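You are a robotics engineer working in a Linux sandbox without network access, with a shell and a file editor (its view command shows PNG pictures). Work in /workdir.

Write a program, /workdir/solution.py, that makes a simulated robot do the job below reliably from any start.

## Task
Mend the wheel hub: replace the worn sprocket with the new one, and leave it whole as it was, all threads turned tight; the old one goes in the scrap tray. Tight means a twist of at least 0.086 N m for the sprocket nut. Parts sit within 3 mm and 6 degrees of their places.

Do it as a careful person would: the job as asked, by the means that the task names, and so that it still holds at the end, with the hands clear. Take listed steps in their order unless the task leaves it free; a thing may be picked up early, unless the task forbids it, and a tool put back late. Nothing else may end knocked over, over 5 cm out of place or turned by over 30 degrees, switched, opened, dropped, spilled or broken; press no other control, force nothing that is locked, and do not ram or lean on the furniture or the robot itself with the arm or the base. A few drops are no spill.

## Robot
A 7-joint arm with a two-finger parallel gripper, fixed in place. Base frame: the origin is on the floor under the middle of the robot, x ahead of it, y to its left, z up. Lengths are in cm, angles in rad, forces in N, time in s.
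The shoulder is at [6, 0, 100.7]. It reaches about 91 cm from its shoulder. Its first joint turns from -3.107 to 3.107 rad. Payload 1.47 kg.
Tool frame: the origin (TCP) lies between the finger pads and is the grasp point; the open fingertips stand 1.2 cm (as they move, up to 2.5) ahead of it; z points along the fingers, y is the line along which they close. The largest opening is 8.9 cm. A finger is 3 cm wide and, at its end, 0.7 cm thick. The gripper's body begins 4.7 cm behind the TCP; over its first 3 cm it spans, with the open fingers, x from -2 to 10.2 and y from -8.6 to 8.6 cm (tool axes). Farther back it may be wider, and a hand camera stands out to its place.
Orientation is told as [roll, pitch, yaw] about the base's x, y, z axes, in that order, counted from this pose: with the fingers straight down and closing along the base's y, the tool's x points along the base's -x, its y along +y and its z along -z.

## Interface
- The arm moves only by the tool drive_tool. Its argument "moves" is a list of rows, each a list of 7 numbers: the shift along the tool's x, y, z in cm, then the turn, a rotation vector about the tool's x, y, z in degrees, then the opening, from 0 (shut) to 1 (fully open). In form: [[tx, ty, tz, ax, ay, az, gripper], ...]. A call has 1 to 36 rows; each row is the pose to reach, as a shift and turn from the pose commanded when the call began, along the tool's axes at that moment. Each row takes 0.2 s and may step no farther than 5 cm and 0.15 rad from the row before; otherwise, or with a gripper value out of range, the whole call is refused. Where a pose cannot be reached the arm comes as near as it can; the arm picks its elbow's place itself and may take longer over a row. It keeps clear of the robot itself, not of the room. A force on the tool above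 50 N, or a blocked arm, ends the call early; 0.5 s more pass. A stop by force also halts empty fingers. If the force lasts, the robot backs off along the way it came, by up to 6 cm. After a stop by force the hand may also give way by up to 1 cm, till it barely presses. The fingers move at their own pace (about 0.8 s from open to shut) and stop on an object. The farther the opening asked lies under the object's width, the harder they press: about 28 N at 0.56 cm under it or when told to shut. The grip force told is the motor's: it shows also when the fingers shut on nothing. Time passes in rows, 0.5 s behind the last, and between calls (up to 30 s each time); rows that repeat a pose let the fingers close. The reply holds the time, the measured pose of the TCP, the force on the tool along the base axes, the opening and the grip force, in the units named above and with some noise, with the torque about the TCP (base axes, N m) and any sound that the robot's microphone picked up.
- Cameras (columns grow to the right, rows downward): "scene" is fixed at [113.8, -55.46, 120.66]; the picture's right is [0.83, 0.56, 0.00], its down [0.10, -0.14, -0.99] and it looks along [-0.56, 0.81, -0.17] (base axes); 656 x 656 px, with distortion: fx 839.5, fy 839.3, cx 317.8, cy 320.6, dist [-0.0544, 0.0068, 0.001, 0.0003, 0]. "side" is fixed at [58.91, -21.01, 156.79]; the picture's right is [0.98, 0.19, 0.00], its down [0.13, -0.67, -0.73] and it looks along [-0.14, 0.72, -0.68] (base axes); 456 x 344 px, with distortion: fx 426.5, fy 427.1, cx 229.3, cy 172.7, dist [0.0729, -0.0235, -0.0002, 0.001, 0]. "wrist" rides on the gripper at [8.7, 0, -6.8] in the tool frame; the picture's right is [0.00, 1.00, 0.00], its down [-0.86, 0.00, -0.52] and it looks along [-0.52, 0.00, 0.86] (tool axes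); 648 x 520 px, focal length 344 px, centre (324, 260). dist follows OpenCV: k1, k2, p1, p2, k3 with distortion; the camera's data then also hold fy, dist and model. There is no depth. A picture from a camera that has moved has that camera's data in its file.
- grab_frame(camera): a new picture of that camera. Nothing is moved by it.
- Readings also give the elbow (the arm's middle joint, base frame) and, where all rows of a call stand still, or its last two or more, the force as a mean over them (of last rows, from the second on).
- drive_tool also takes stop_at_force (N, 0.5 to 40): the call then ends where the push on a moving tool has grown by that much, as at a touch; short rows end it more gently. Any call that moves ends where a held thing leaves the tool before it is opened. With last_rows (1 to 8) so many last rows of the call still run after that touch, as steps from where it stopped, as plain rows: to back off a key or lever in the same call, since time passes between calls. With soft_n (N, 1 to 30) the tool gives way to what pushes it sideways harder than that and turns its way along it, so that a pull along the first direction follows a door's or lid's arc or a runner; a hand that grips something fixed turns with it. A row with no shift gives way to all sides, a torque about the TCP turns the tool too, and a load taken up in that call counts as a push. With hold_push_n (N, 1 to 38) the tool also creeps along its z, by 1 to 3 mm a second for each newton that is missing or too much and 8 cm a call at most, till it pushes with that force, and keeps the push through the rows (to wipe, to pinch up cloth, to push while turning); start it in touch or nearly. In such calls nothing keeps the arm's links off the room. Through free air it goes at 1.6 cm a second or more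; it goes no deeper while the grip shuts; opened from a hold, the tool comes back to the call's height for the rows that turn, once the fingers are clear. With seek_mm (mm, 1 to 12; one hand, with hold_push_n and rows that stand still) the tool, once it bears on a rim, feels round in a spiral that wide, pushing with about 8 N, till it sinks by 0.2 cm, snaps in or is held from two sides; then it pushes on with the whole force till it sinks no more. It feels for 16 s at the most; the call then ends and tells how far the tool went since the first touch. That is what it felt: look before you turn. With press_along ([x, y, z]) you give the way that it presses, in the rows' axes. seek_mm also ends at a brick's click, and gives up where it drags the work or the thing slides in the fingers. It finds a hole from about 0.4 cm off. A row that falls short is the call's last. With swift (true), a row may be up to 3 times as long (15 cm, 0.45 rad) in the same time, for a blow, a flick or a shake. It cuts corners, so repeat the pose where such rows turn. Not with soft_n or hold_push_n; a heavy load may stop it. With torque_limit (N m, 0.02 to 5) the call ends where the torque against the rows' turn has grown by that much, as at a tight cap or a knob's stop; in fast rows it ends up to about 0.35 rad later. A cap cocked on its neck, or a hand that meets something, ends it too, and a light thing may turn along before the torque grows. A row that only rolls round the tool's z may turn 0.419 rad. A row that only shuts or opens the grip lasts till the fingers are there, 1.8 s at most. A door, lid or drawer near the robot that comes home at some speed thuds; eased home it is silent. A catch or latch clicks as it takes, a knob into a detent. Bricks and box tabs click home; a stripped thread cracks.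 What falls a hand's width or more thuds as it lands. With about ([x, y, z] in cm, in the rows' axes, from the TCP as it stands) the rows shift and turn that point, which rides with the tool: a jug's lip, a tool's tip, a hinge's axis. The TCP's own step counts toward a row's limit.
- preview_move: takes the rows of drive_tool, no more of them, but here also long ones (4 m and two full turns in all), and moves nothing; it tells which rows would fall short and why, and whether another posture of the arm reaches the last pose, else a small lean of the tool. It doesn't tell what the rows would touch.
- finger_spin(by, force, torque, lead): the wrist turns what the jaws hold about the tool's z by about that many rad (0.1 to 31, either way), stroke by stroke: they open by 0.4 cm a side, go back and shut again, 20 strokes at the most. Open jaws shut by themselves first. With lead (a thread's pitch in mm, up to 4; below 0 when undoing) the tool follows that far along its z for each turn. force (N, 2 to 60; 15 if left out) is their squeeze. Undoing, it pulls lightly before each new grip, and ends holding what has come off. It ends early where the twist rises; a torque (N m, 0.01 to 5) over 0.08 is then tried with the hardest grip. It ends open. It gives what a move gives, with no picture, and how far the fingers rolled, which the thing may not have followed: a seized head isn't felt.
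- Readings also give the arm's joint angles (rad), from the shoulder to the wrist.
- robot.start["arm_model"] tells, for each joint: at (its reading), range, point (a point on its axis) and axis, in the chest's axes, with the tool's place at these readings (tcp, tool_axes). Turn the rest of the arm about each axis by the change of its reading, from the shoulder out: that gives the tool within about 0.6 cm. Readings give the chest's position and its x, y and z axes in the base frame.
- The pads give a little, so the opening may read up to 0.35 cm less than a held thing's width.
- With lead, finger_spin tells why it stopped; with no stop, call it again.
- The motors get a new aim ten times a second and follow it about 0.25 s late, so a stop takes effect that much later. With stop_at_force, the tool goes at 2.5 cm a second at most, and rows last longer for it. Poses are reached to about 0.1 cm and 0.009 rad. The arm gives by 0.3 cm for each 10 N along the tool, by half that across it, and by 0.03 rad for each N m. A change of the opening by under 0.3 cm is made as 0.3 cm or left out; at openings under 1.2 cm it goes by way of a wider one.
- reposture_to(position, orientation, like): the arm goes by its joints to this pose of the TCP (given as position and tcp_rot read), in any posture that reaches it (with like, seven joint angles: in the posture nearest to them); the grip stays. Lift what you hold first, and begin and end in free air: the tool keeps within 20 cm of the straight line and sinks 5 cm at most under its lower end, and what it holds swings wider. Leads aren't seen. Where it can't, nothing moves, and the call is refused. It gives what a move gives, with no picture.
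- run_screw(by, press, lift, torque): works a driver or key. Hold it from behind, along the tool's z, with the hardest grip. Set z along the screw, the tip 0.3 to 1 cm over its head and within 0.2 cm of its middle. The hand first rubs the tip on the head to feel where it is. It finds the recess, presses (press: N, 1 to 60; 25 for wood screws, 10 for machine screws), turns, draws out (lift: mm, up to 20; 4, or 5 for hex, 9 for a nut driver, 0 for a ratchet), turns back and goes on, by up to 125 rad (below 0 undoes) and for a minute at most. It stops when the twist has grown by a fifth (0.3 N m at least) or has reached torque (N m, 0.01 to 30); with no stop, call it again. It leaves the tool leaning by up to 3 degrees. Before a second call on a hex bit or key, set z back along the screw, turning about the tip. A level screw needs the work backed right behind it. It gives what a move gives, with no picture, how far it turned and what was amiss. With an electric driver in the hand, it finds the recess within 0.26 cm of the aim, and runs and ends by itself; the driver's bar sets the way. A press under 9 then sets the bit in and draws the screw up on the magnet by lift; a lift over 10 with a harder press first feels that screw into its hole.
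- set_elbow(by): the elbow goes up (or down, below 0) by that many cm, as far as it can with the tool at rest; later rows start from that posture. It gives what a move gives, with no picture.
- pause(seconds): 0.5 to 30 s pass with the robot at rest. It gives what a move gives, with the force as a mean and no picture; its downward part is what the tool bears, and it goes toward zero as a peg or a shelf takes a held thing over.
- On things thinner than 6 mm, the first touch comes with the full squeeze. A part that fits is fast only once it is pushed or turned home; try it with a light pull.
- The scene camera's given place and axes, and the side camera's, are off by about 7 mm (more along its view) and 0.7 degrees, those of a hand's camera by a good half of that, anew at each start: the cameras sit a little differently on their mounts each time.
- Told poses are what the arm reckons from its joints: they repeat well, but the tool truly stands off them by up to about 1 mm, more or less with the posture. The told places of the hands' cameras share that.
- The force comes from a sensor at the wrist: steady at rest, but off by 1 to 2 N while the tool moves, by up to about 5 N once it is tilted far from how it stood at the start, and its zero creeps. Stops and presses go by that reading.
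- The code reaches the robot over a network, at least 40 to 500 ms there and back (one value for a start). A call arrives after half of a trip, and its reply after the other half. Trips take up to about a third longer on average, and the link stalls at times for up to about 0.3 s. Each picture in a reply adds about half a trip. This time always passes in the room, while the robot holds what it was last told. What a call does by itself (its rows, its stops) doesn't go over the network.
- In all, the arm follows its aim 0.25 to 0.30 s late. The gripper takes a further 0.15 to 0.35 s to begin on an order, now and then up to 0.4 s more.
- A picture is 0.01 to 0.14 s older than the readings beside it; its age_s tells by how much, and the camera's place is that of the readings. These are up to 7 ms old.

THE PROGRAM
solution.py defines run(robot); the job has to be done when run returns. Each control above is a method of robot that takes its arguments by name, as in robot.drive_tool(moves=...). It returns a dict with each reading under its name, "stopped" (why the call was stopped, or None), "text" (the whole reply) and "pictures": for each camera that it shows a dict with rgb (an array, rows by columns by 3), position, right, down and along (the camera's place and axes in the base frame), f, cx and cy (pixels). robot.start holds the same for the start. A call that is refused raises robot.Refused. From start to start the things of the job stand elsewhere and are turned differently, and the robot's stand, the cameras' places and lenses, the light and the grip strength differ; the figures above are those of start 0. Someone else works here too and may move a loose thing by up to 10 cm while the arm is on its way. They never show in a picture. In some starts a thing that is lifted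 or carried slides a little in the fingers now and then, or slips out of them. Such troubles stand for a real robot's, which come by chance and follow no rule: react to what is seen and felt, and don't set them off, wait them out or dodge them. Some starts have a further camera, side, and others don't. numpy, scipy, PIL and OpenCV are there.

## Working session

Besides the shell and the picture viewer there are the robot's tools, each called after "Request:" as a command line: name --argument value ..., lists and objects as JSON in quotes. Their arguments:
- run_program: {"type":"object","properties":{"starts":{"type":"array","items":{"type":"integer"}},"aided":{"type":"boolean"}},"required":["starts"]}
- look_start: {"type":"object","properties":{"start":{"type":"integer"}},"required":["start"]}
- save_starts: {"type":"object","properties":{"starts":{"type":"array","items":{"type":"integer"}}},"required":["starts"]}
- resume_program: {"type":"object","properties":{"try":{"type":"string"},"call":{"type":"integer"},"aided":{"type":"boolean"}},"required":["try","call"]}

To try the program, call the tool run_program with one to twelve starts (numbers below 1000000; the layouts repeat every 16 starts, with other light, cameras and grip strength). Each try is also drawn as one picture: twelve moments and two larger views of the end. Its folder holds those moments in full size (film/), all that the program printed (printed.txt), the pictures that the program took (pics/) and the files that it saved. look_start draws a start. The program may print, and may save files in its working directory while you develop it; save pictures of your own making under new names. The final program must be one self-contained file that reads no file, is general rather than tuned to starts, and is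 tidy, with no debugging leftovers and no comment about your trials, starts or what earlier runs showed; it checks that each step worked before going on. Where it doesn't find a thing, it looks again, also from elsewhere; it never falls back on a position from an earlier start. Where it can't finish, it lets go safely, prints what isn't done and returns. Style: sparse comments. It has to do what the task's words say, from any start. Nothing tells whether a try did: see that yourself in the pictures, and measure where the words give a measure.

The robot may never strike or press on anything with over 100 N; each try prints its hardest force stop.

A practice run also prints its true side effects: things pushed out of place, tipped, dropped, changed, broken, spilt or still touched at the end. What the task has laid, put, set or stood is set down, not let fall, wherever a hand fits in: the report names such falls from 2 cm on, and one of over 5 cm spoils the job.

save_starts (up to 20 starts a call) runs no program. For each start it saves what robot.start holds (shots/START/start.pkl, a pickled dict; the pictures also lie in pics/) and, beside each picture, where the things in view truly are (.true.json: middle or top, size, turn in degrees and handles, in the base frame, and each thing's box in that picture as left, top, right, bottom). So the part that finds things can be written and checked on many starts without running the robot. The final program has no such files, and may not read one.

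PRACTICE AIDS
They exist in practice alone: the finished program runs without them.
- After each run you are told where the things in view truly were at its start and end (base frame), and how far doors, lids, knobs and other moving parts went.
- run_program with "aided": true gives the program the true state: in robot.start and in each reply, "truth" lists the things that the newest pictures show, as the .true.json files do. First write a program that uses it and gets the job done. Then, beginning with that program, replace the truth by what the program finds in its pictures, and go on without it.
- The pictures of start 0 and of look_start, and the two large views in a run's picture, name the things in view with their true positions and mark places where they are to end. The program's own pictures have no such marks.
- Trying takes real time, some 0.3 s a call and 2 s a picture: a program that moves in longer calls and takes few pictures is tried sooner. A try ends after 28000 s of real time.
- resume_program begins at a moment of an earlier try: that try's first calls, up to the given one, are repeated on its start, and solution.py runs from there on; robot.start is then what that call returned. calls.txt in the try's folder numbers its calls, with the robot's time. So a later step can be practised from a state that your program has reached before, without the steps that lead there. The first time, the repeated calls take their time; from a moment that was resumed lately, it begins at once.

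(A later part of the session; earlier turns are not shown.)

View /workdir/pics/m_wrist0.png

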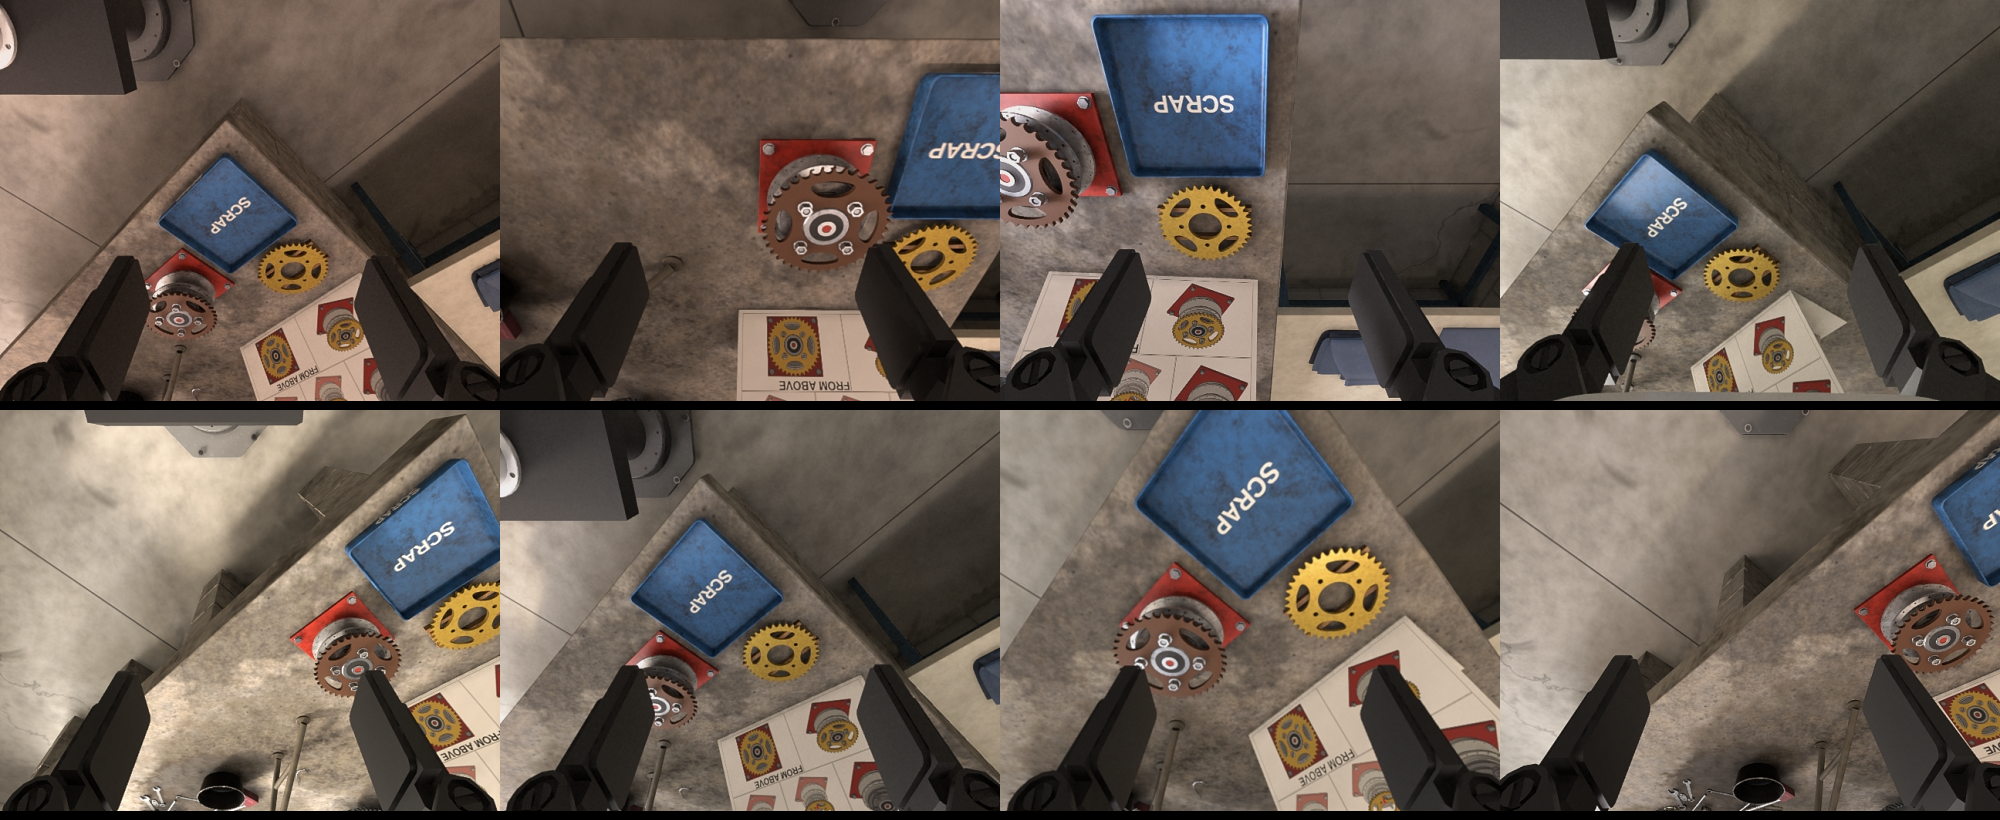

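View /workdir/pics/m_wrist1.png

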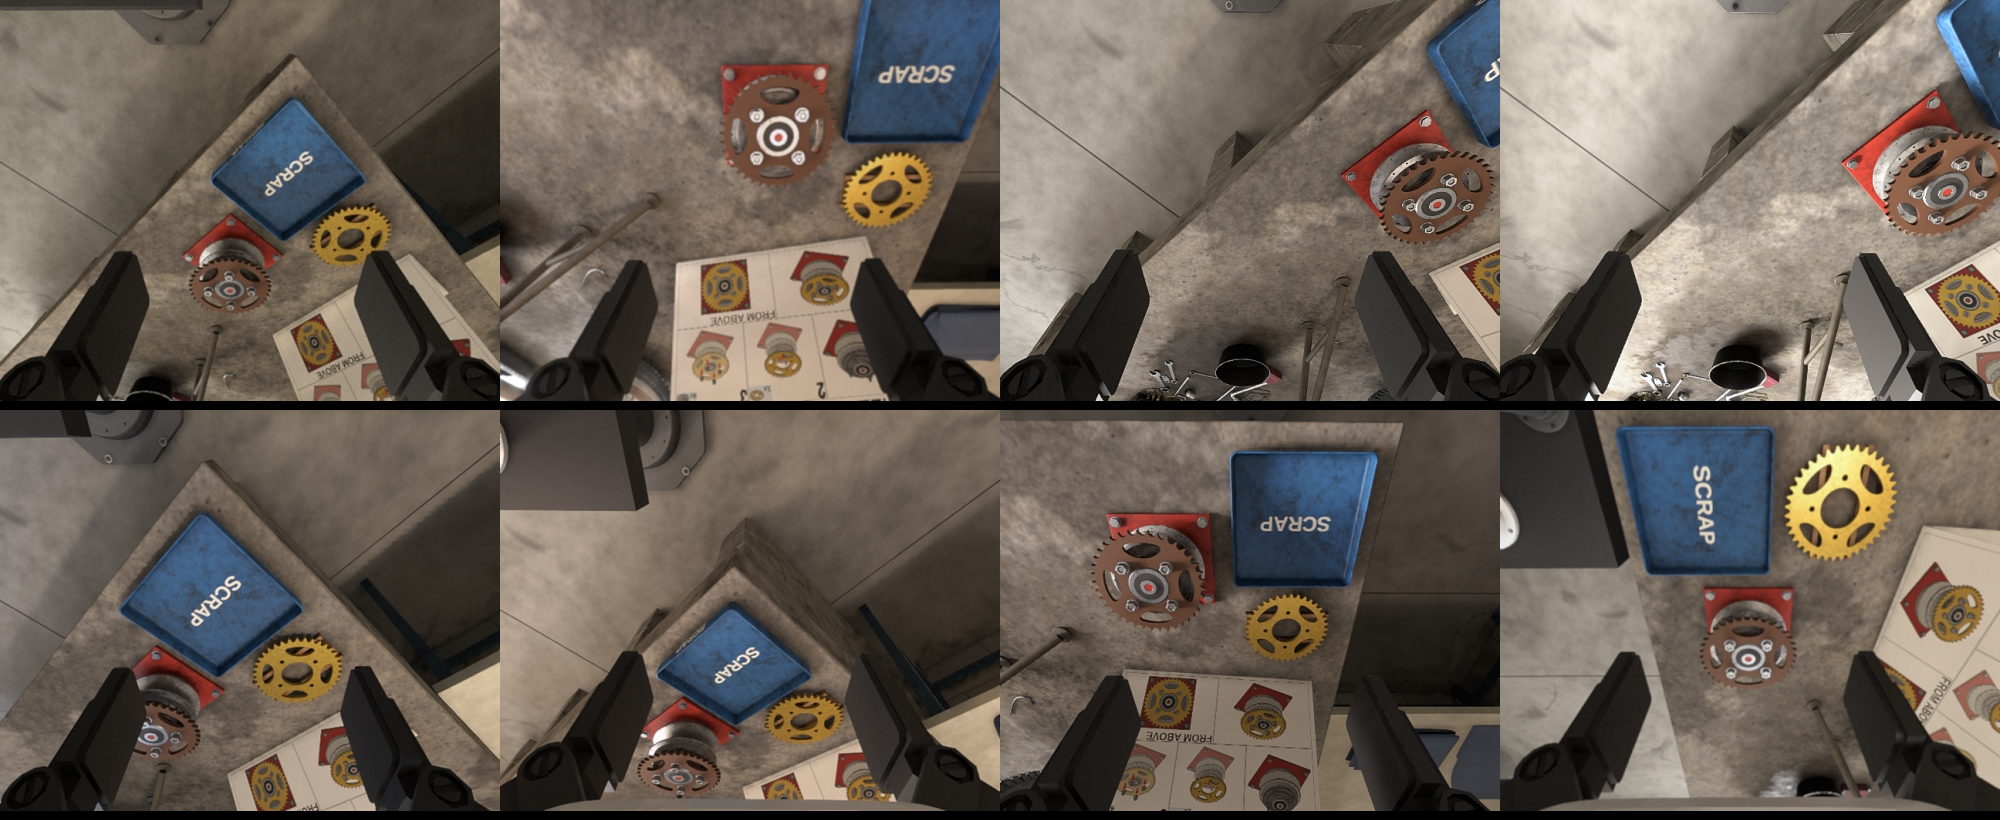

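View /workdir/pics/m_scene0.png

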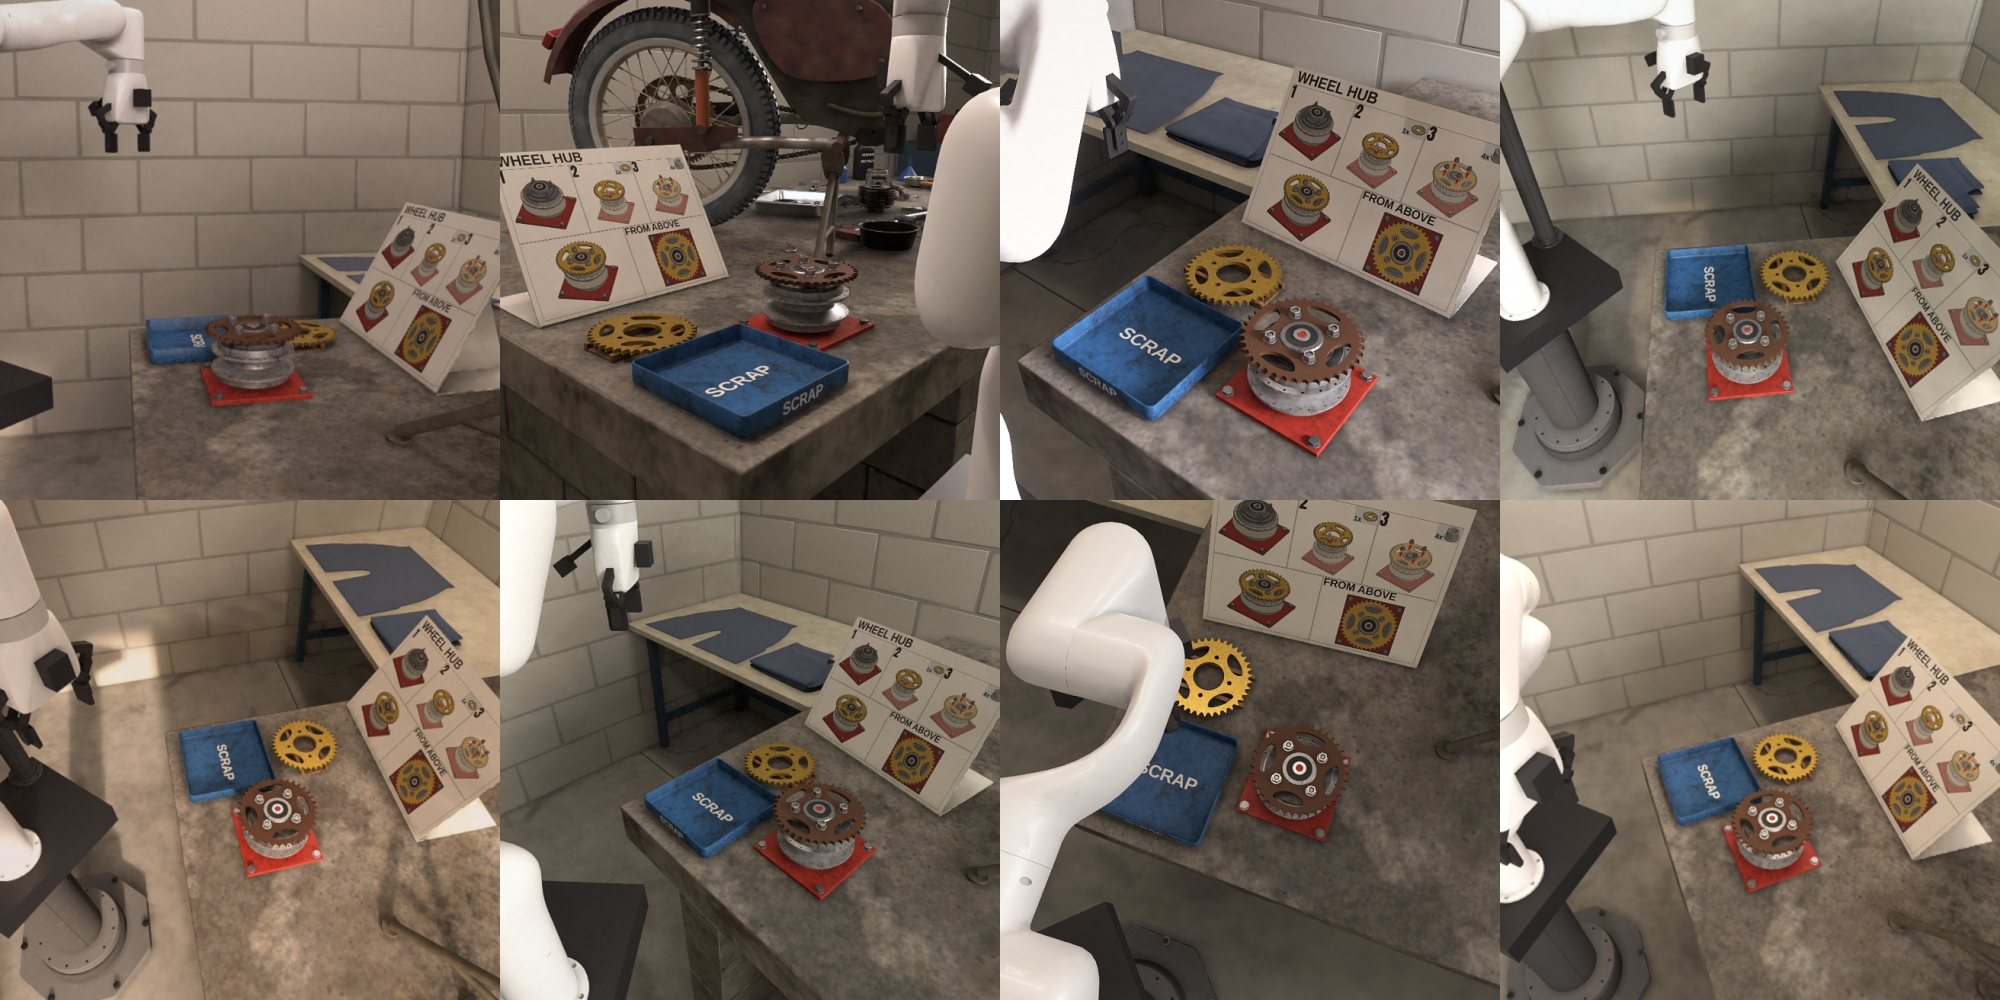

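View /workdir/pics/m_scene1.png

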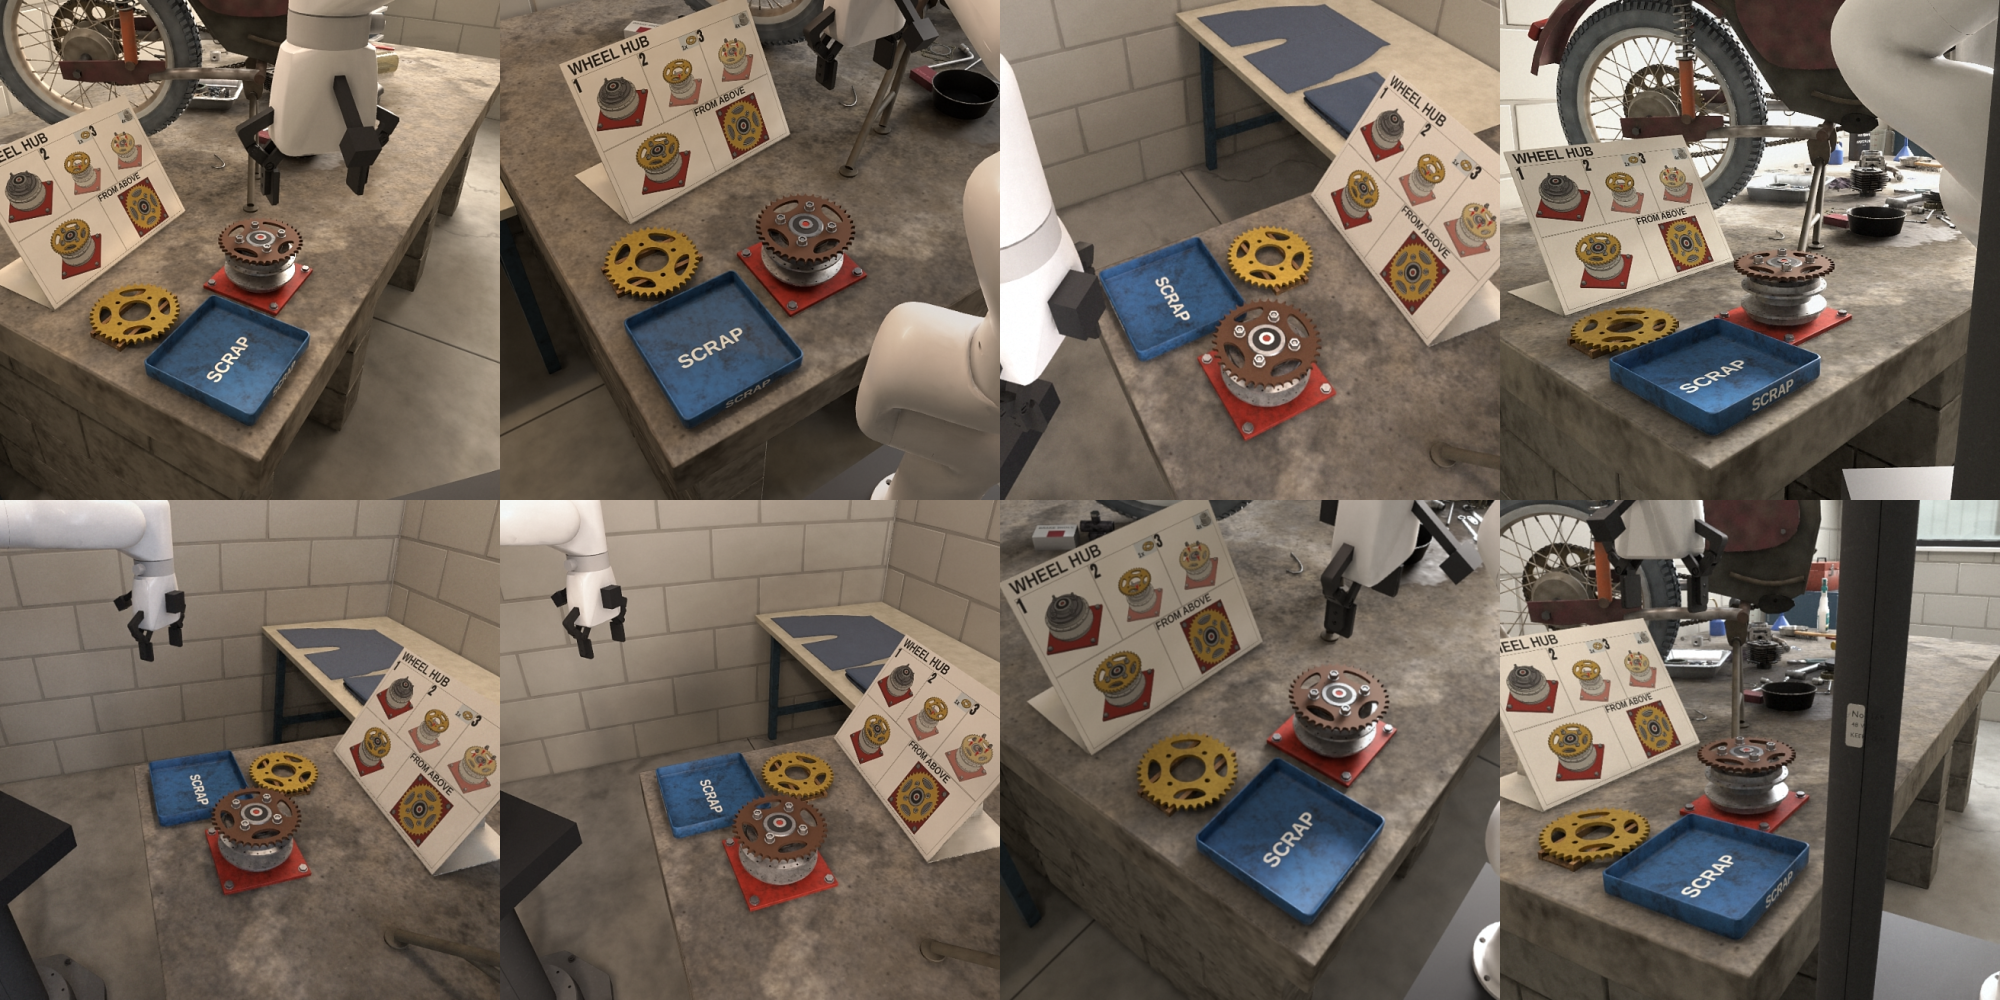

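```bash
mkdir -p /workdir/dev; cd /workdir; cat > dev/base.py <<'EOF'
import numpy as np, cv2, pickle, time
from scipy.spatial.transform import Rotation as Rot
R0 = np.diag([-1.0, 1.0, -1.0])
def rot_of(rpy): return Rot.from_euler('xyz', rpy).as_matrix() @ R0
def down(yaw, pitch=0.0): return Rot.from_euler('z', yaw).as_matrix() @ Rot.from_euler('y', pitch).as_matrix() @ R0
class Arm:
    def __init__(s, robot):
        s.r = robot; s.last = robot.start; s.grip = min(1.0, robot.start['grip_width']/8.87); s.log=[]
    def take(s, rep, tag=''):
        s.last = rep
        print(tag, '|', rep['text'].replace('\n', '; '), '| pics', list(rep.get('pictures') or []))
        return rep
    @property
    def p(s): return np.array(s.last['position'], float)
    @property
    def R(s): return rot_of(s.last['tcp_rot'])
    def go(s, p, R=None, grip=None, step=4.0, hold=1, tag='go', **kw):
        if grip is not None: s.grip = grip
        R = s.R if R is None else R
        d = s.R.T @ (np.array(p, float) - s.p)
        w = Rot.from_matrix(s.R.T @ R).as_rotvec()
        n = int(max(1, np.ceil(np.linalg.norm(d)/step), np.ceil(np.linalg.norm(w)/0.14)))
        rows = [[*(d*k/n), *np.degrees(w*k/n), s.grip] for k in range(1, n+1)]
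        rows += [rows[-1]]*hold
        return s.take(s.r.drive_tool(moves=[[float(x) for x in r] for r in rows], **kw), tag)
    def snap(s, cam='wrist', tag=''):
        rep = s.r.grab_frame(camera=cam)
        s.log.append((tag, cam, rep, s.last if 'position' not in rep else None))
        return rep
def things(rep, name):
    return [t for t in rep['truth'] if t['name']==name and 'centre' in t]
EOF
cat dev/base.py > solution.py; cat >> solution.py <<'EOF'
def run(robot):
    a = Arm(robot)
    print(robot.start['truth'])
    hub = np.array(things(robot.start,'worn sprocket')[0]['centre'])
    new = np.array(things(robot.start,'new sprocket')[0]['centre'])
    t=time.time()
    for tgt,name in ((hub,'hub'),(new,'new')):
        # camera straight above
        R = down(0, np.radians(31))
        cam = tgt+[0,0,22]
        a.go(cam - R@np.array([8.7,0,-6.8]), R)
        rep=a.snap(tag=name+'top'); print(rep.keys(), rep['text'])
        a.go(tgt+[0,0,12], down(0)); a.snap(tag=name+'12')
        a.go(tgt+[0,0,5], down(0)); a.snap(tag=name+'5')
        a.go(tgt+[0,0,14], down(0, -0.5)); a.snap(tag=name+'side')
        a.go(tgt+[0,0,20], down(0))
    print(time.time()-t)
    pickle.dump(a.log, open('log.pkl','wb'))
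EOF
```

```text
(no output)
```

Request:
run_program --starts '[14]' --aided true

```text
start 14: the program ran to its end; ended at 20 s after 18 calls; force stops 0; side effects: none; picture: runs/002_start14/film.png
truly, at the start (base frame, cm): new sprocket middle [60.5, 6.0, 81.5], turned -45.0 degrees; sprocket nut middle [49.9, -18.4, 90.3], turned -90.0 degrees; sprocket nut middle [49.9, -12.6, 90.3], turned -90.0 degrees; sprocket nut middle [44.1, -12.6, 90.3], turned -90.0 degrees; sprocket nut middle [44.1, -18.4, 90.3], turned -90.0 degrees; worn sprocket middle [47.0, -15.5, 89.5], turned -90.0 degrees; scrap tray top [40.5, 6.0, 80.4], turned -90.0 degrees; scrap tray middle [40.5, 6.0, 81.5], turned -90.0 degrees; sprocket rest middle [60.5, 6.0, 80.6], turned -90.0 degrees
truly, at the end (base frame, cm): new sprocket middle [60.5, 6.0, 81.5], turned -45.0 degrees; sprocket nut middle [49.9, -18.4, 90.3], turned -90.0 degrees; sprocket nut middle [49.9, -12.6, 90.3], turned -90.0 degrees; sprocket nut middle [44.1, -12.6, 90.3], turned -90.0 degrees; sprocket nut middle [44.1, -18.4, 90.3], turned -90.0 degrees; worn sprocket middle [47.0, -15.5, 89.5], turned -90.0 degrees; scrap tray top [40.5, 6.0, 80.4], turned -90.0 degrees; sprocket rest middle [60.5, 6.0, 80.6], turned -90.0 degrees; scrap tray middle [40.5, 6.0, 81.5], turned -90.0 degrees; wheel hub leaflet middle [83.3, -8.7, 93.3], turned -95.0 degrees
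 | clock: 12.1; position: [62.71, 3.99, 94.68]; tcp_rot: [-0.002, 0.489, 0.0]; ft_force: [-0.2, -0.2, 0.4]; wrist_torque: [0.04, -0.06, -0.03]; grip_width: 8.88; grasp_force: 0.0; joint angles: [-2.873, -1.117, 2.255, 0.496, 0.71, 2.171, 3.004]; elbow: [33.9, 3.41, 110.61]; out of reach, approached as far as the arm can: row 9 (row 9: joint 7 at its end (1 is at the shoulder); short by 3.0 cm and 0.052 rad); joints allow a turn about the tool's z of: [0.0, -6.109]; chest position: [-0.01, -0.0, 100.71]; chest axes: [[1.0, 0.0, 0.0001], [0.0, 1.0, 0.0], [-0.0001, 0.0, 1.0]] | pics []
dict_keys(['stopped', 'text', 'taken', 'truth', 'pictures']) taken
go | clock: 14.1; position: [60.55, 6.06, 93.54]; tcp_rot: [0.002, 0.009, -0.001]; ft_force: [-0.1, -0.4, 0.0]; wrist_torque: [0.07, -0.01, 0.0]; grip_width: 8.88; grasp_force: 0.1; joint angles: [-2.004, -0.805, 1.744, 1.702, 0.812, 1.365, 2.735]; elbow: [19.79, 17.58, 120.39]; joints allow a turn about the tool's z of: [0.349, -6.283]; chest position: [-0.02, -0.0, 100.71]; chest axes: [[1.0, 0.0, 0.0], [0.0, 1.0, 0.0], [0.0, 0.0, 1.0]] | pics []
go | clock: 15.6; position: [60.49, 5.98, 86.49]; tcp_rot: [0.0, -0.004, -0.001]; ft_force: [-0.1, 0.1, 0.0]; wrist_torque: [-0.01, -0.01, 0.0]; grip_width: 8.88; grasp_force: 0.2; joint angles: [-2.019, -0.864, 1.843, 1.806, 0.901, 1.21, 2.686]; elbow: [20.62, 18.69, 118.62]; joints allow a turn about the tool's z of: [0.524, -6.283]; chest position: [-0.01, -0.0, 100.71]; chest axes: [[1.0, 0.0, 0.0], [0.0, 1.0, 0.0], [0.0, 0.0, 1.0]] | pics []
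go | clock: 17.5; position: [60.51, 5.98, 95.53]; tcp_rot: [0.0, -0.502, 0.0]; ft_force: [-0.1, -0.3, 0.1]; wrist_torque: [0.04, 0.01, 0.04]; grip_width: 8.88; grasp_force: 0.1; joint angles: [-1.527, -0.728, 1.506, 2.185, 1.119, 0.724, 2.519]; elbow: [10.38, 19.38, 122.79]; joints allow a turn about the tool's z of: [0.524, -6.283]; chest position: [-0.02, -0.0, 100.71]; chest axes: [[1.0, 0.0, 0.0001], [0.0, 1.0, 0.0], [-0.0001, 0.0, 1.0]] | pics []
go | clock: 19.5; position: [60.48, 5.97, 101.43]; tcp_rot: [0.002, 0.0, -0.002]; ft_force: [0.4, -0.6, -0.5]; wrist_torque: [0.09, 0.05, 0.01]; grip_width: 8.88; grasp_force: 0.0; joint angles: [-2.012, -0.716, 1.682, 1.559, 0.716, 1.508, 2.794]; elbow: [19.09, 15.59, 122.4]; joints allow a turn about the tool's z of: [0.349, -6.283]; chest position: [0.0, -0.01, 100.71]; chest axes: [[1.0, 0.0, -0.0001], [0.0, 1.0, 0.0001], [0.0001, -0.0001, 1.0]] | pics []
16.204917192459106
```

```bash
cd /workdir; ls -R runs/002_start14 | head -60; cat runs/002_start14/calls.txt | cut -c1-200 | head; head -c 3500 runs/002_start14/printed.txt
```

```text
runs/002_start14:
calls.txt
film
film.png
log.pkl
pics
printed.txt
solution.py

runs/002_start14/film:
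00_0s.png
01_0s.png
02_6s.png
03_6s.png
04_6s.png
05_12s.png
06_12s.png
07_17s.png
08_17s.png
09_17s.png
10_20s.png
11_20s.png

runs/002_start14/pics:
000_scene.json
000_scene.png
000_side.json
000_side.png
000_wrist.json
000_wrist.png
002_wrist.json
002_wrist.png
004_wrist.json
004_wrist.png
007_wrist.json
007_wrist.png
009_wrist.json
009_wrist.png
013_wrist.json
013_wrist.png
015_wrist.json
015_wrist.png
017_wrist.json
017_wrist.png
020_wrist.json
020_wrist.png
1 2.2 s drive_tool
2 2.4 s grab_frame
3 4.1 s drive_tool
4 4.3 s grab_frame
5 5.6 s drive_tool
6 5.8 s grab_frame
7 7.5 s drive_tool
8 7.7 s grab_frame
9 9.5 s drive_tool
10 12.1 s drive_tool
[{'name': 'new sprocket', 'centre': [60.5, 6.0, 81.5], 'size': [15.8, 15.8, 0.6], 'yaw': -45.0, 'tilt': 0, 'foot_top_z': [81.2, 81.8]}, {'name': 'sprocket nut', 'centre': [49.9, -18.4, 90.3], 'size': [1.7, 1.7, 1.0], 'yaw': -90.0, 'tilt': 0, 'foot_top_z': [89.8, 90.8]}, {'name': 'sprocket nut', 'centre': [49.9, -12.6, 90.3], 'size': [1.7, 1.7, 1.0], 'yaw': -90.0, 'tilt': 0, 'foot_top_z': [89.8, 90.8]}, {'name': 'sprocket nut', 'centre': [44.1, -12.6, 90.3], 'size': [1.7, 1.7, 1.0], 'yaw': -90.0, 'tilt': 0, 'foot_top_z': [89.8, 90.8]}, {'name': 'sprocket nut', 'centre': [44.1, -18.4, 90.3], 'size': [1.7, 1.7, 1.0], 'yaw': -90.0, 'tilt': 0, 'foot_top_z': [89.8, 90.8]}, {'name': 'worn sprocket', 'centre': [47.0, -15.5, 89.5], 'size': [15.8, 15.8, 0.6], 'yaw': -90.0, 'tilt': 0, 'foot_top_z': [89.2, 89.8]}, {'name': 'scrap tray', 'top': [40.5, 6.0, 80.4], 'size': [19.0, 19.0], 'yaw': -90.0}, {'name': 'scrap tray', 'centre': [40.5, 6.0, 81.5], 'size': [20.0, 20.0, 3.0], 'yaw': -90.0, 'tilt': 0, 'foot_top_z': [80.0, 83.0]}, {'name': 'sprocket rest', 'centre': [60.5, 6.0, 80.6], 'size': [16.0, 6.8, 1.2], 'yaw': -90.0, 'tilt': 0, 'foot_top_z':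 [80.0, 81.2]}]
go | clock: 2.2; position: [50.96, -15.54, 101.17]; tcp_rot: [-0.003, 0.543, 0.0]; ft_force: [0.0, 0.0, 0.3]; wrist_torque: [0.01, -0.03, -0.02]; grip_width: 8.88; grasp_force: 0.1; joint angles: [-2.681, -0.78, 1.944, 1.251, 0.375, 1.981, 2.449]; elbow: [27.9, 5.4, 120.21]; joints allow a turn about the tool's z of: [1.047, -5.76]; chest position: [-0.01, -0.0, 100.71]; chest axes: [[1.0, -0.0001, 0.0], [0.0001, 1.0, 0.0], [0.0, 0.0, 1.0]] | pics []
dict_keys(['stopped', 'text', 'taken', 'truth', 'pictures']) taken
go | clock: 4.1; position: [47.04, -15.45, 101.52]; tcp_rot: [0.0, -0.002, 0.0]; ft_force: [-0.3, 0.2, 0.2]; wrist_torque: [-0.02, -0.04, -0.01]; grip_width: 8.88; grasp_force: 0.0; joint angles: [-1.723, -0.426, 1.175, 2.03, 0.407, 1.306, 2.447]; elbow: [12.31, 9.38, 128.2]; joints allow a turn about the tool's z of: [1.047, -5.76]; chest position: [-0.02, -0.0, 100.71]; chest axes: [[1.0, 0.0, 0.0], [0.0, 1.0, 0.0], [0.0, 0.0, 1.0]] | pics []
go | clock: 5.6; position: [46.96, -15.48, 94.51]; tcp_rot: [0.0, 0.0, 0.002]; ft_force: [0.0, 0.3, 0.3]; wrist_torque: [-0.04, -0.01, 0.0]; grip_width: 8.88; grasp_force: 0.2; joint angles: [-1.782, -0.374, 1.312, 2.18, 0.41, 1.098, 2.457]; elbow: [12.9, 8.19, 128.52]; joints allow a turn about the tool's z of: [1.047, -5.76]; chest position: [-0.01, -0.0, 100.71]; chest axes: [[1.0, 0.0, 0.0], [0.0, 1.0, 0.0], [0.0, 0.0, 1.0]] | pics []
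go | clock: 7.5; position: [47.01, -15.51, 103.57]; tcp_rot: [0.002, -0.503, -0.002]; ft_force: [-0.2, 0.1, 0.1]; wrist_torque: [-0.01, 0.0, 0.01]; grip_width: 8.88; grasp_force: 0.1; joint angles: [-1.33, -0.637, 0.733, 2.396, 0.876, 0.972, 2.108]; elbow: [6.01, 14.7, 126.61]; joints allow a turn about the tool's z of: [1.047, -6.283]; chest position: [-0.01, -0.0, 100.71]; chest axes: [[1.0, 0.0, 0.0], [0.0, 1.0, 0.0], [0.0, 0.0, 1.0]] | pics []
go | clock: 9.5; position: [47.07, -15.53, 109.42]; tcp_rot: [0.0, 0.002, -0.003]; ft_force: [-0.2, -0.2, 0.0]; wrist_torque: [0.04, -0.03, 0.0]; grip_width: 8.88; grasp_force: 0.1; joint angles: [-1.655, -0.339, 1.086, 1.808, 0.298, 1.503, 2.531]; elbow: [11.2, 7.03, 129.11]; joints allow a turn about the tool's z of: [1.222, -5.76]; chest position: [-0.01, -0.0, 100.71]; chest axes: [[1.0, 0.0, 0.0], [0.0, 1.0, 0.0], [0.0, 0.0, 1.0]] | pics []
go | clock: 12.1
```

```bash
cd /workdir; cat > dev/mont.py <<'EOF'
import sys, cv2, numpy as np
def mont(files, out, cols=2, scale=1.0):
    ims=[cv2.imread(f) if isinstance(f,str) else f for f in files]
    ims=[cv2.resize(i,None,fx=scale,fy=scale,interpolation=cv2.INTER_CUBIC if scale>1 else cv2.INTER_AREA) for i in ims]
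    H=max(i.shape[0] for i in ims); W=max(i.shape[1] for i in ims)
    rows=(len(ims)+cols-1)//cols
    c=np.zeros((rows*H,cols*W,3),np.uint8)
    for k,i in enumerate(ims): c[k//cols*H:k//cols*H+i.shape[0],k%cols*W:k%cols*W+i.shape[1]]=i
    cv2.imwrite(out,c)
if __name__=='__main__':
    mont(sys.argv[4:],sys.argv[1],int(sys.argv[2]),float(sys.argv[3]))
EOF
P=runs/002_start14/pics; python3 dev/mont.py pics/a.png 2 1.4 $P/002_wrist.png $P/004_wrist.png $P/007_wrist.png $P/009_wrist.png;  python3 dev/mont.py pics/b.png 2 1.4 $P/013_wrist.png $P/015_wrist.png $P/017_wrist.png $P/020_wrist.png
```

```text
(no output)
```

View /workdir/pics/a.png

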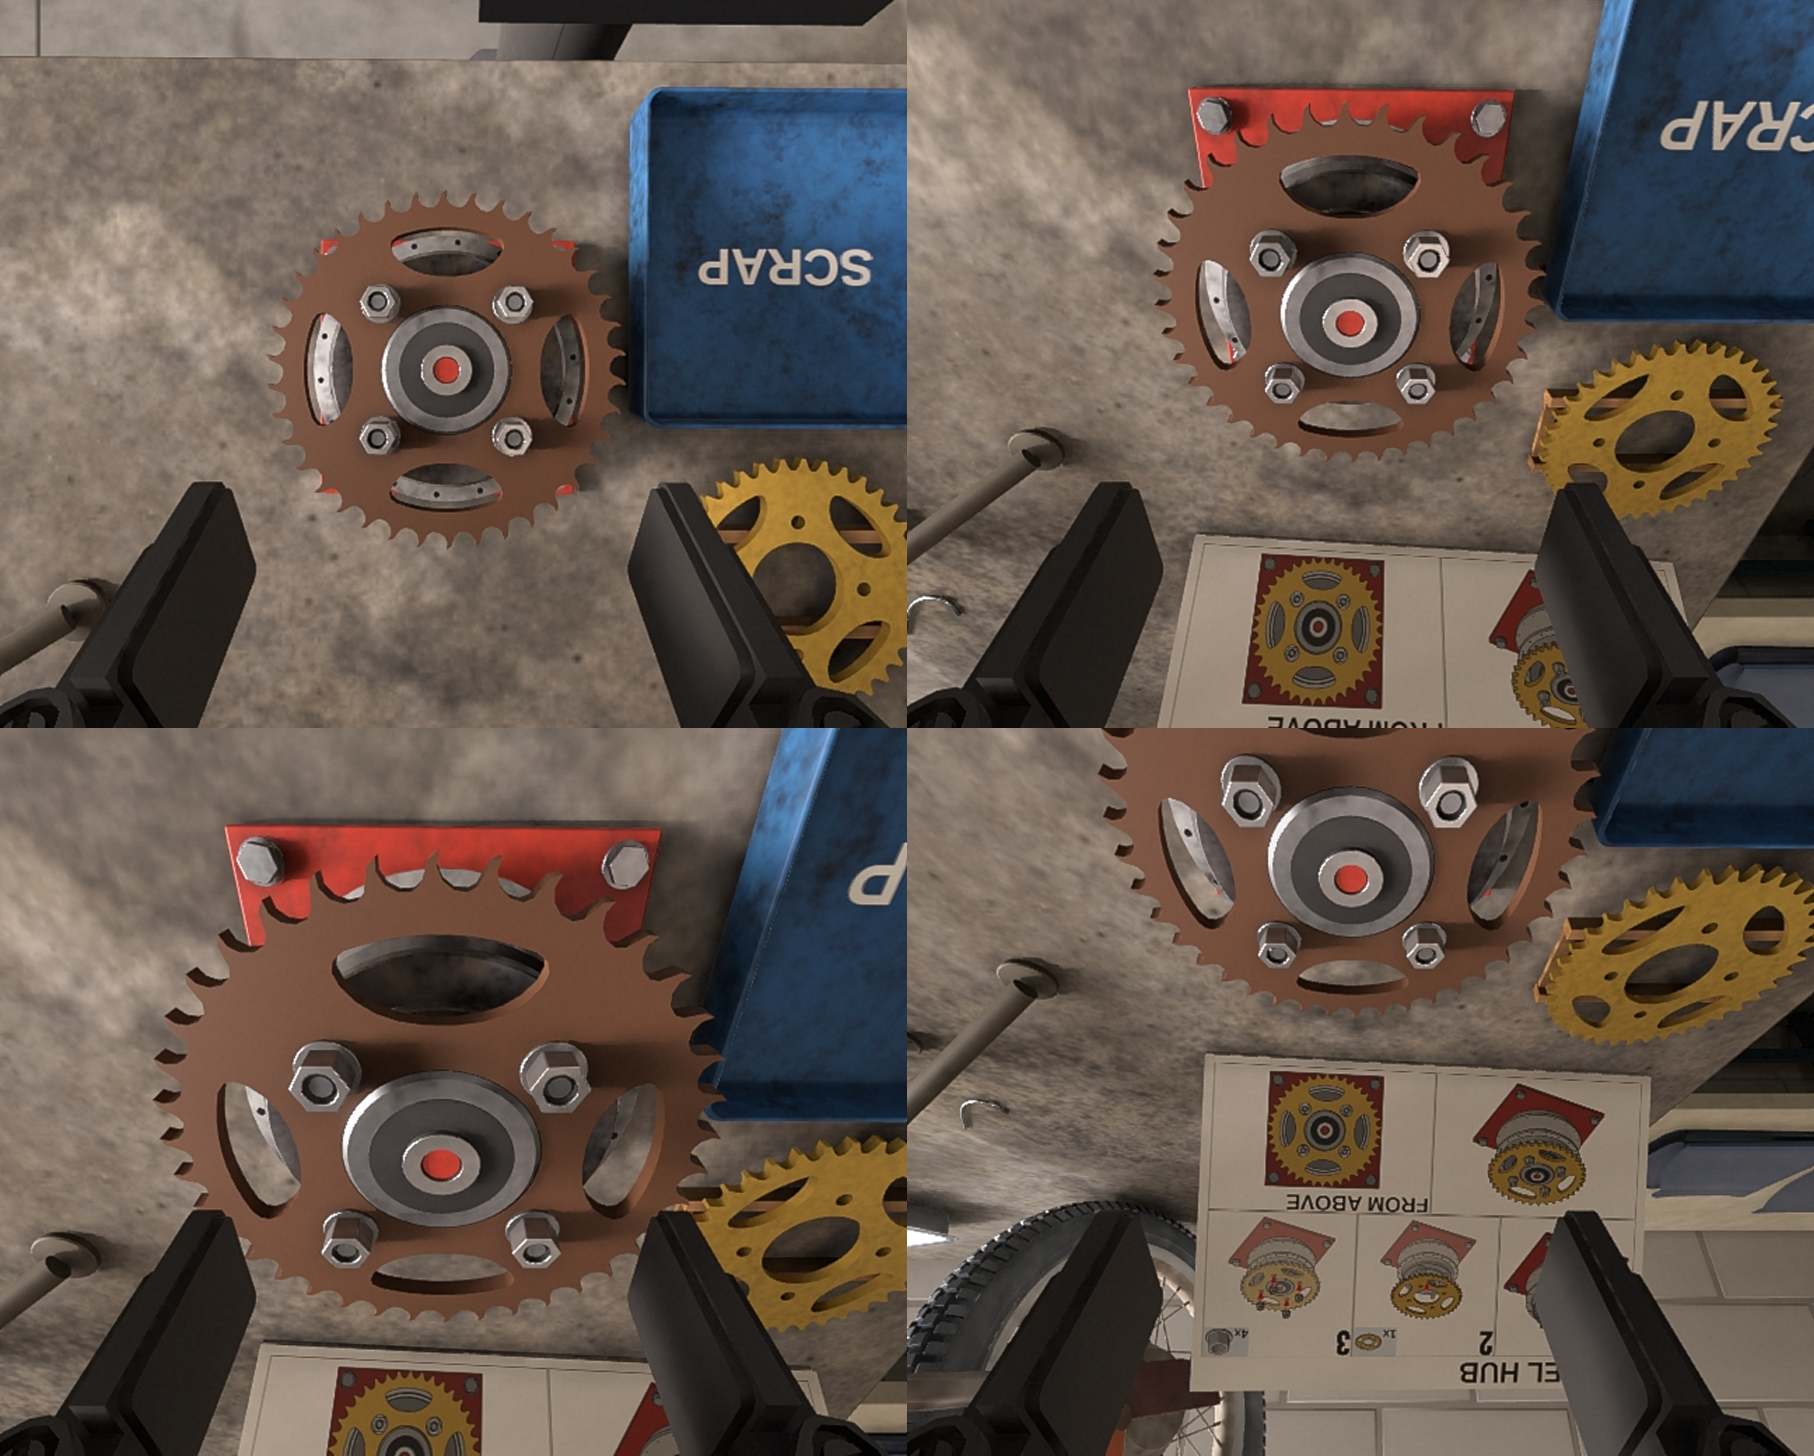

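View /workdir/pics/b.png

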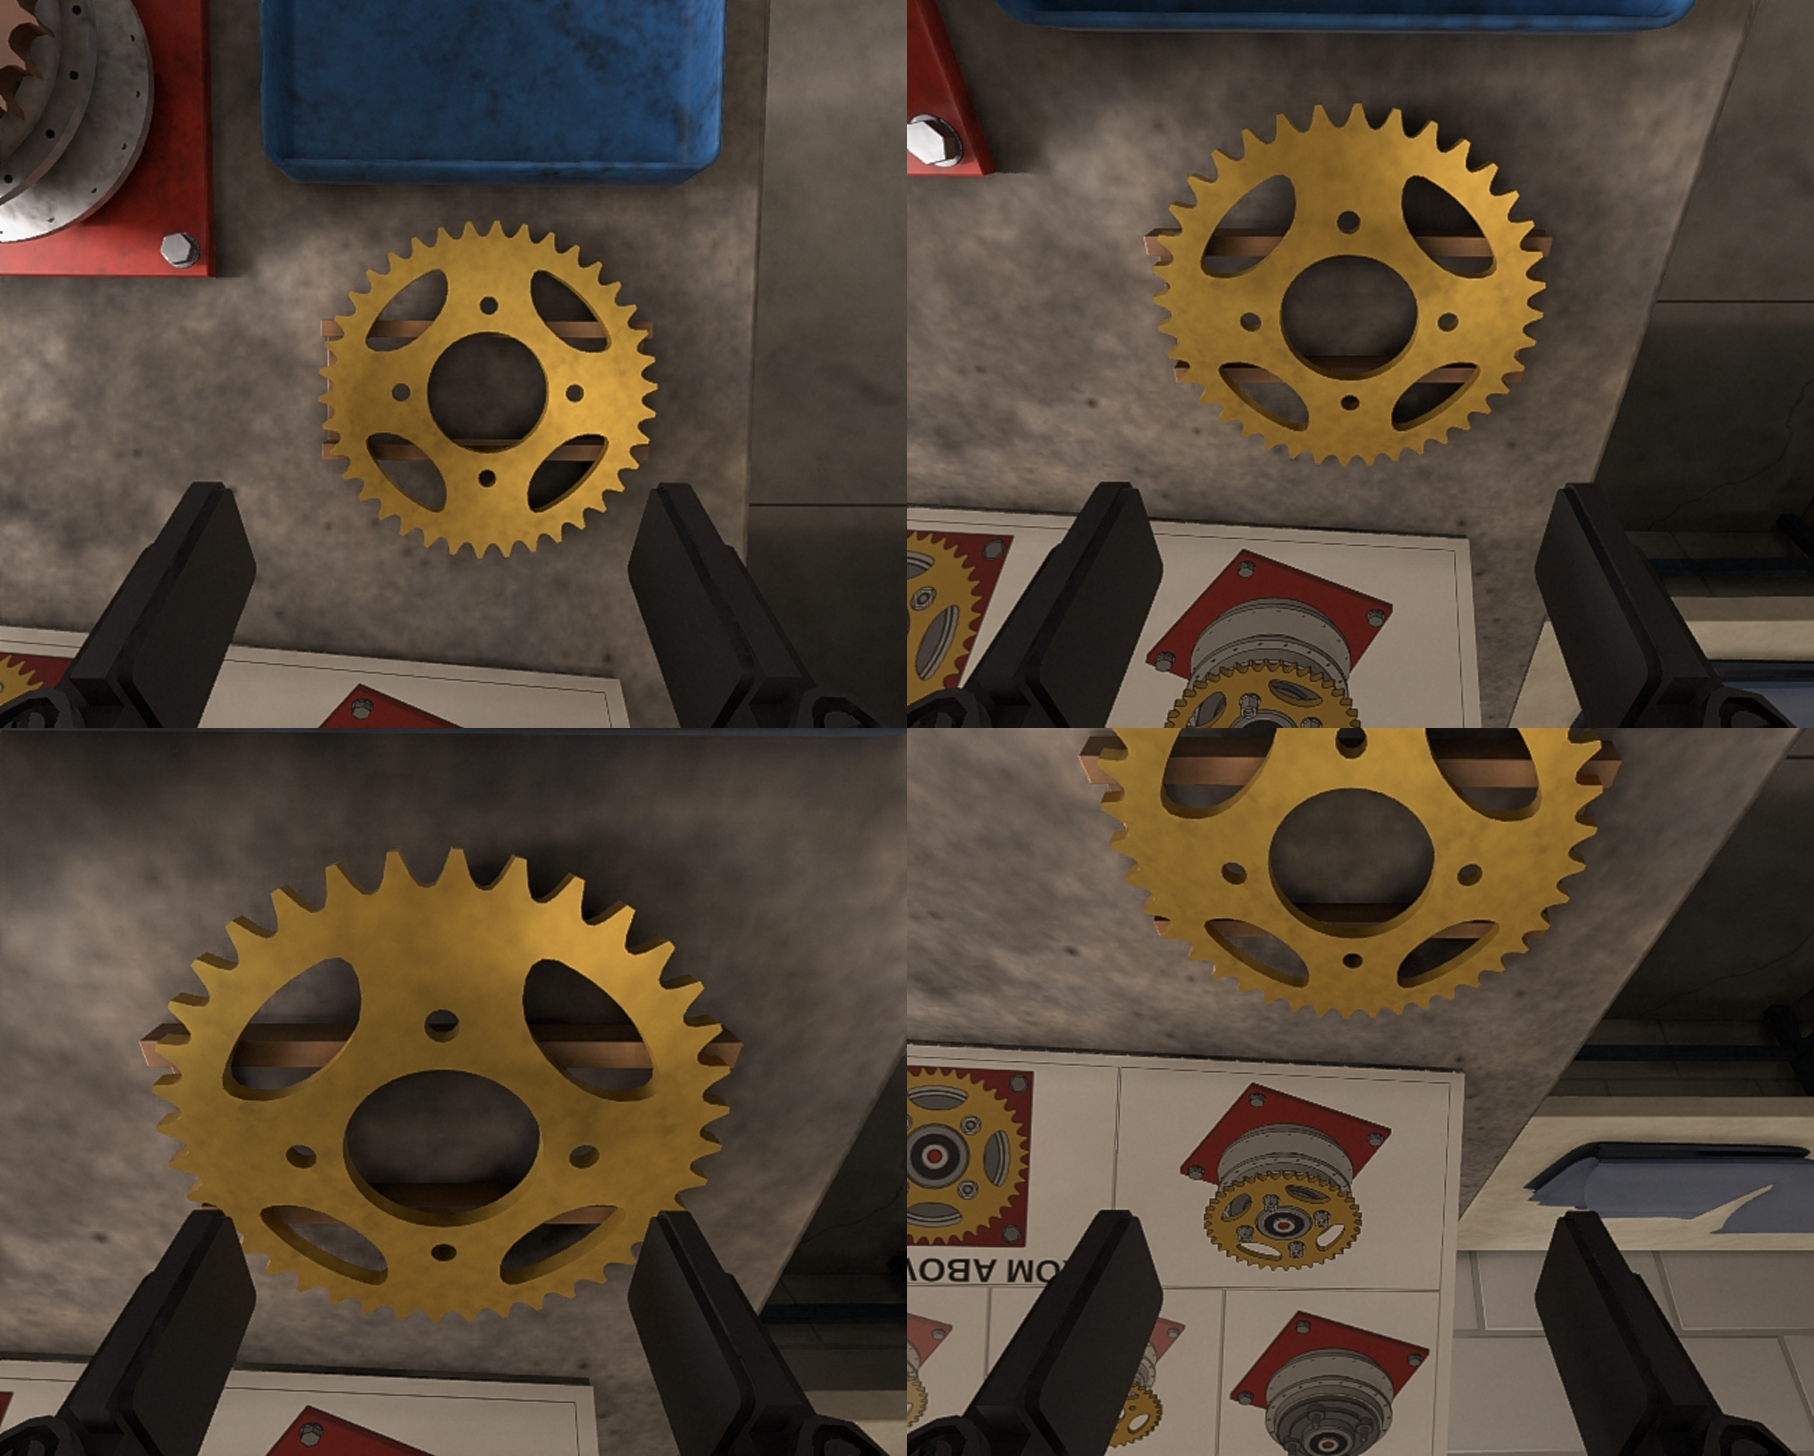

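```bash
cd /workdir; cat > dev/rect.py <<'EOF'
import numpy as np, cv2, json
def load(f):
    d=json.load(open(f.replace('.png','.json')))
    d={k:(np.array(v) if isinstance(v,list) else v) for k,v in d.items()}
    d['rgb']=cv2.imread(f)[:,:,::-1].copy(); return d
def project(pic,P):
    q=np.asarray(P,float)-pic['position']
    z=q@pic['along']; x=q@pic['right']/z; y=q@pic['down']/z
    if 'dist' in pic:
        k1,k2,p1,p2,k3=pic['dist']; r=x*x+y*y; g=1+r*(k1+r*(k2+r*k3))
        x,y=x*g+2*p1*x*y+p2*(r+2*x*x), y*g+p1*(r+2*y*y)+2*p2*x*y
    return np.stack([pic['f']*x+pic['cx'],pic.get('fy',pic['f'])*y+pic['cy']],-1)
def rect(pic,c,half,res,grid=True):
    g=np.arange(-half,half+1e-9,1/res)
    X,Y=np.meshgrid(g,-g)
    uv=project(pic,np.stack([X+c[0],Y+c[1],np.full_like(X,c[2])],-1)).astype(np.float32)
    im=cv2.remap(pic['rgb'],uv[...,0],uv[...,1],cv2.INTER_CUBIC)[:,:,::-1].copy()
    if grid:
        for k in range(-int(half),int(half)+1):
            for l in range(-int(half),int(half)+1):
                cv2.circle(im,(int((k+half)*res),int((l+half)*res)),2 if k and l else 3,(0,255,0),-1)
    return im
EOF
python3 -c "
import sys; sys.path.insert(0,'dev')
from rect import *; from mont import mont
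P='runs/002_start14/pics/'
mont([rect(load(P+'002_wrist.png'),[47,-15.5,89.8],9,50),rect(load(P+'015_wrist.png'),[60.5,6,81.8],9,50)],'pics/a.png')
"
```

```text
(no output)
```

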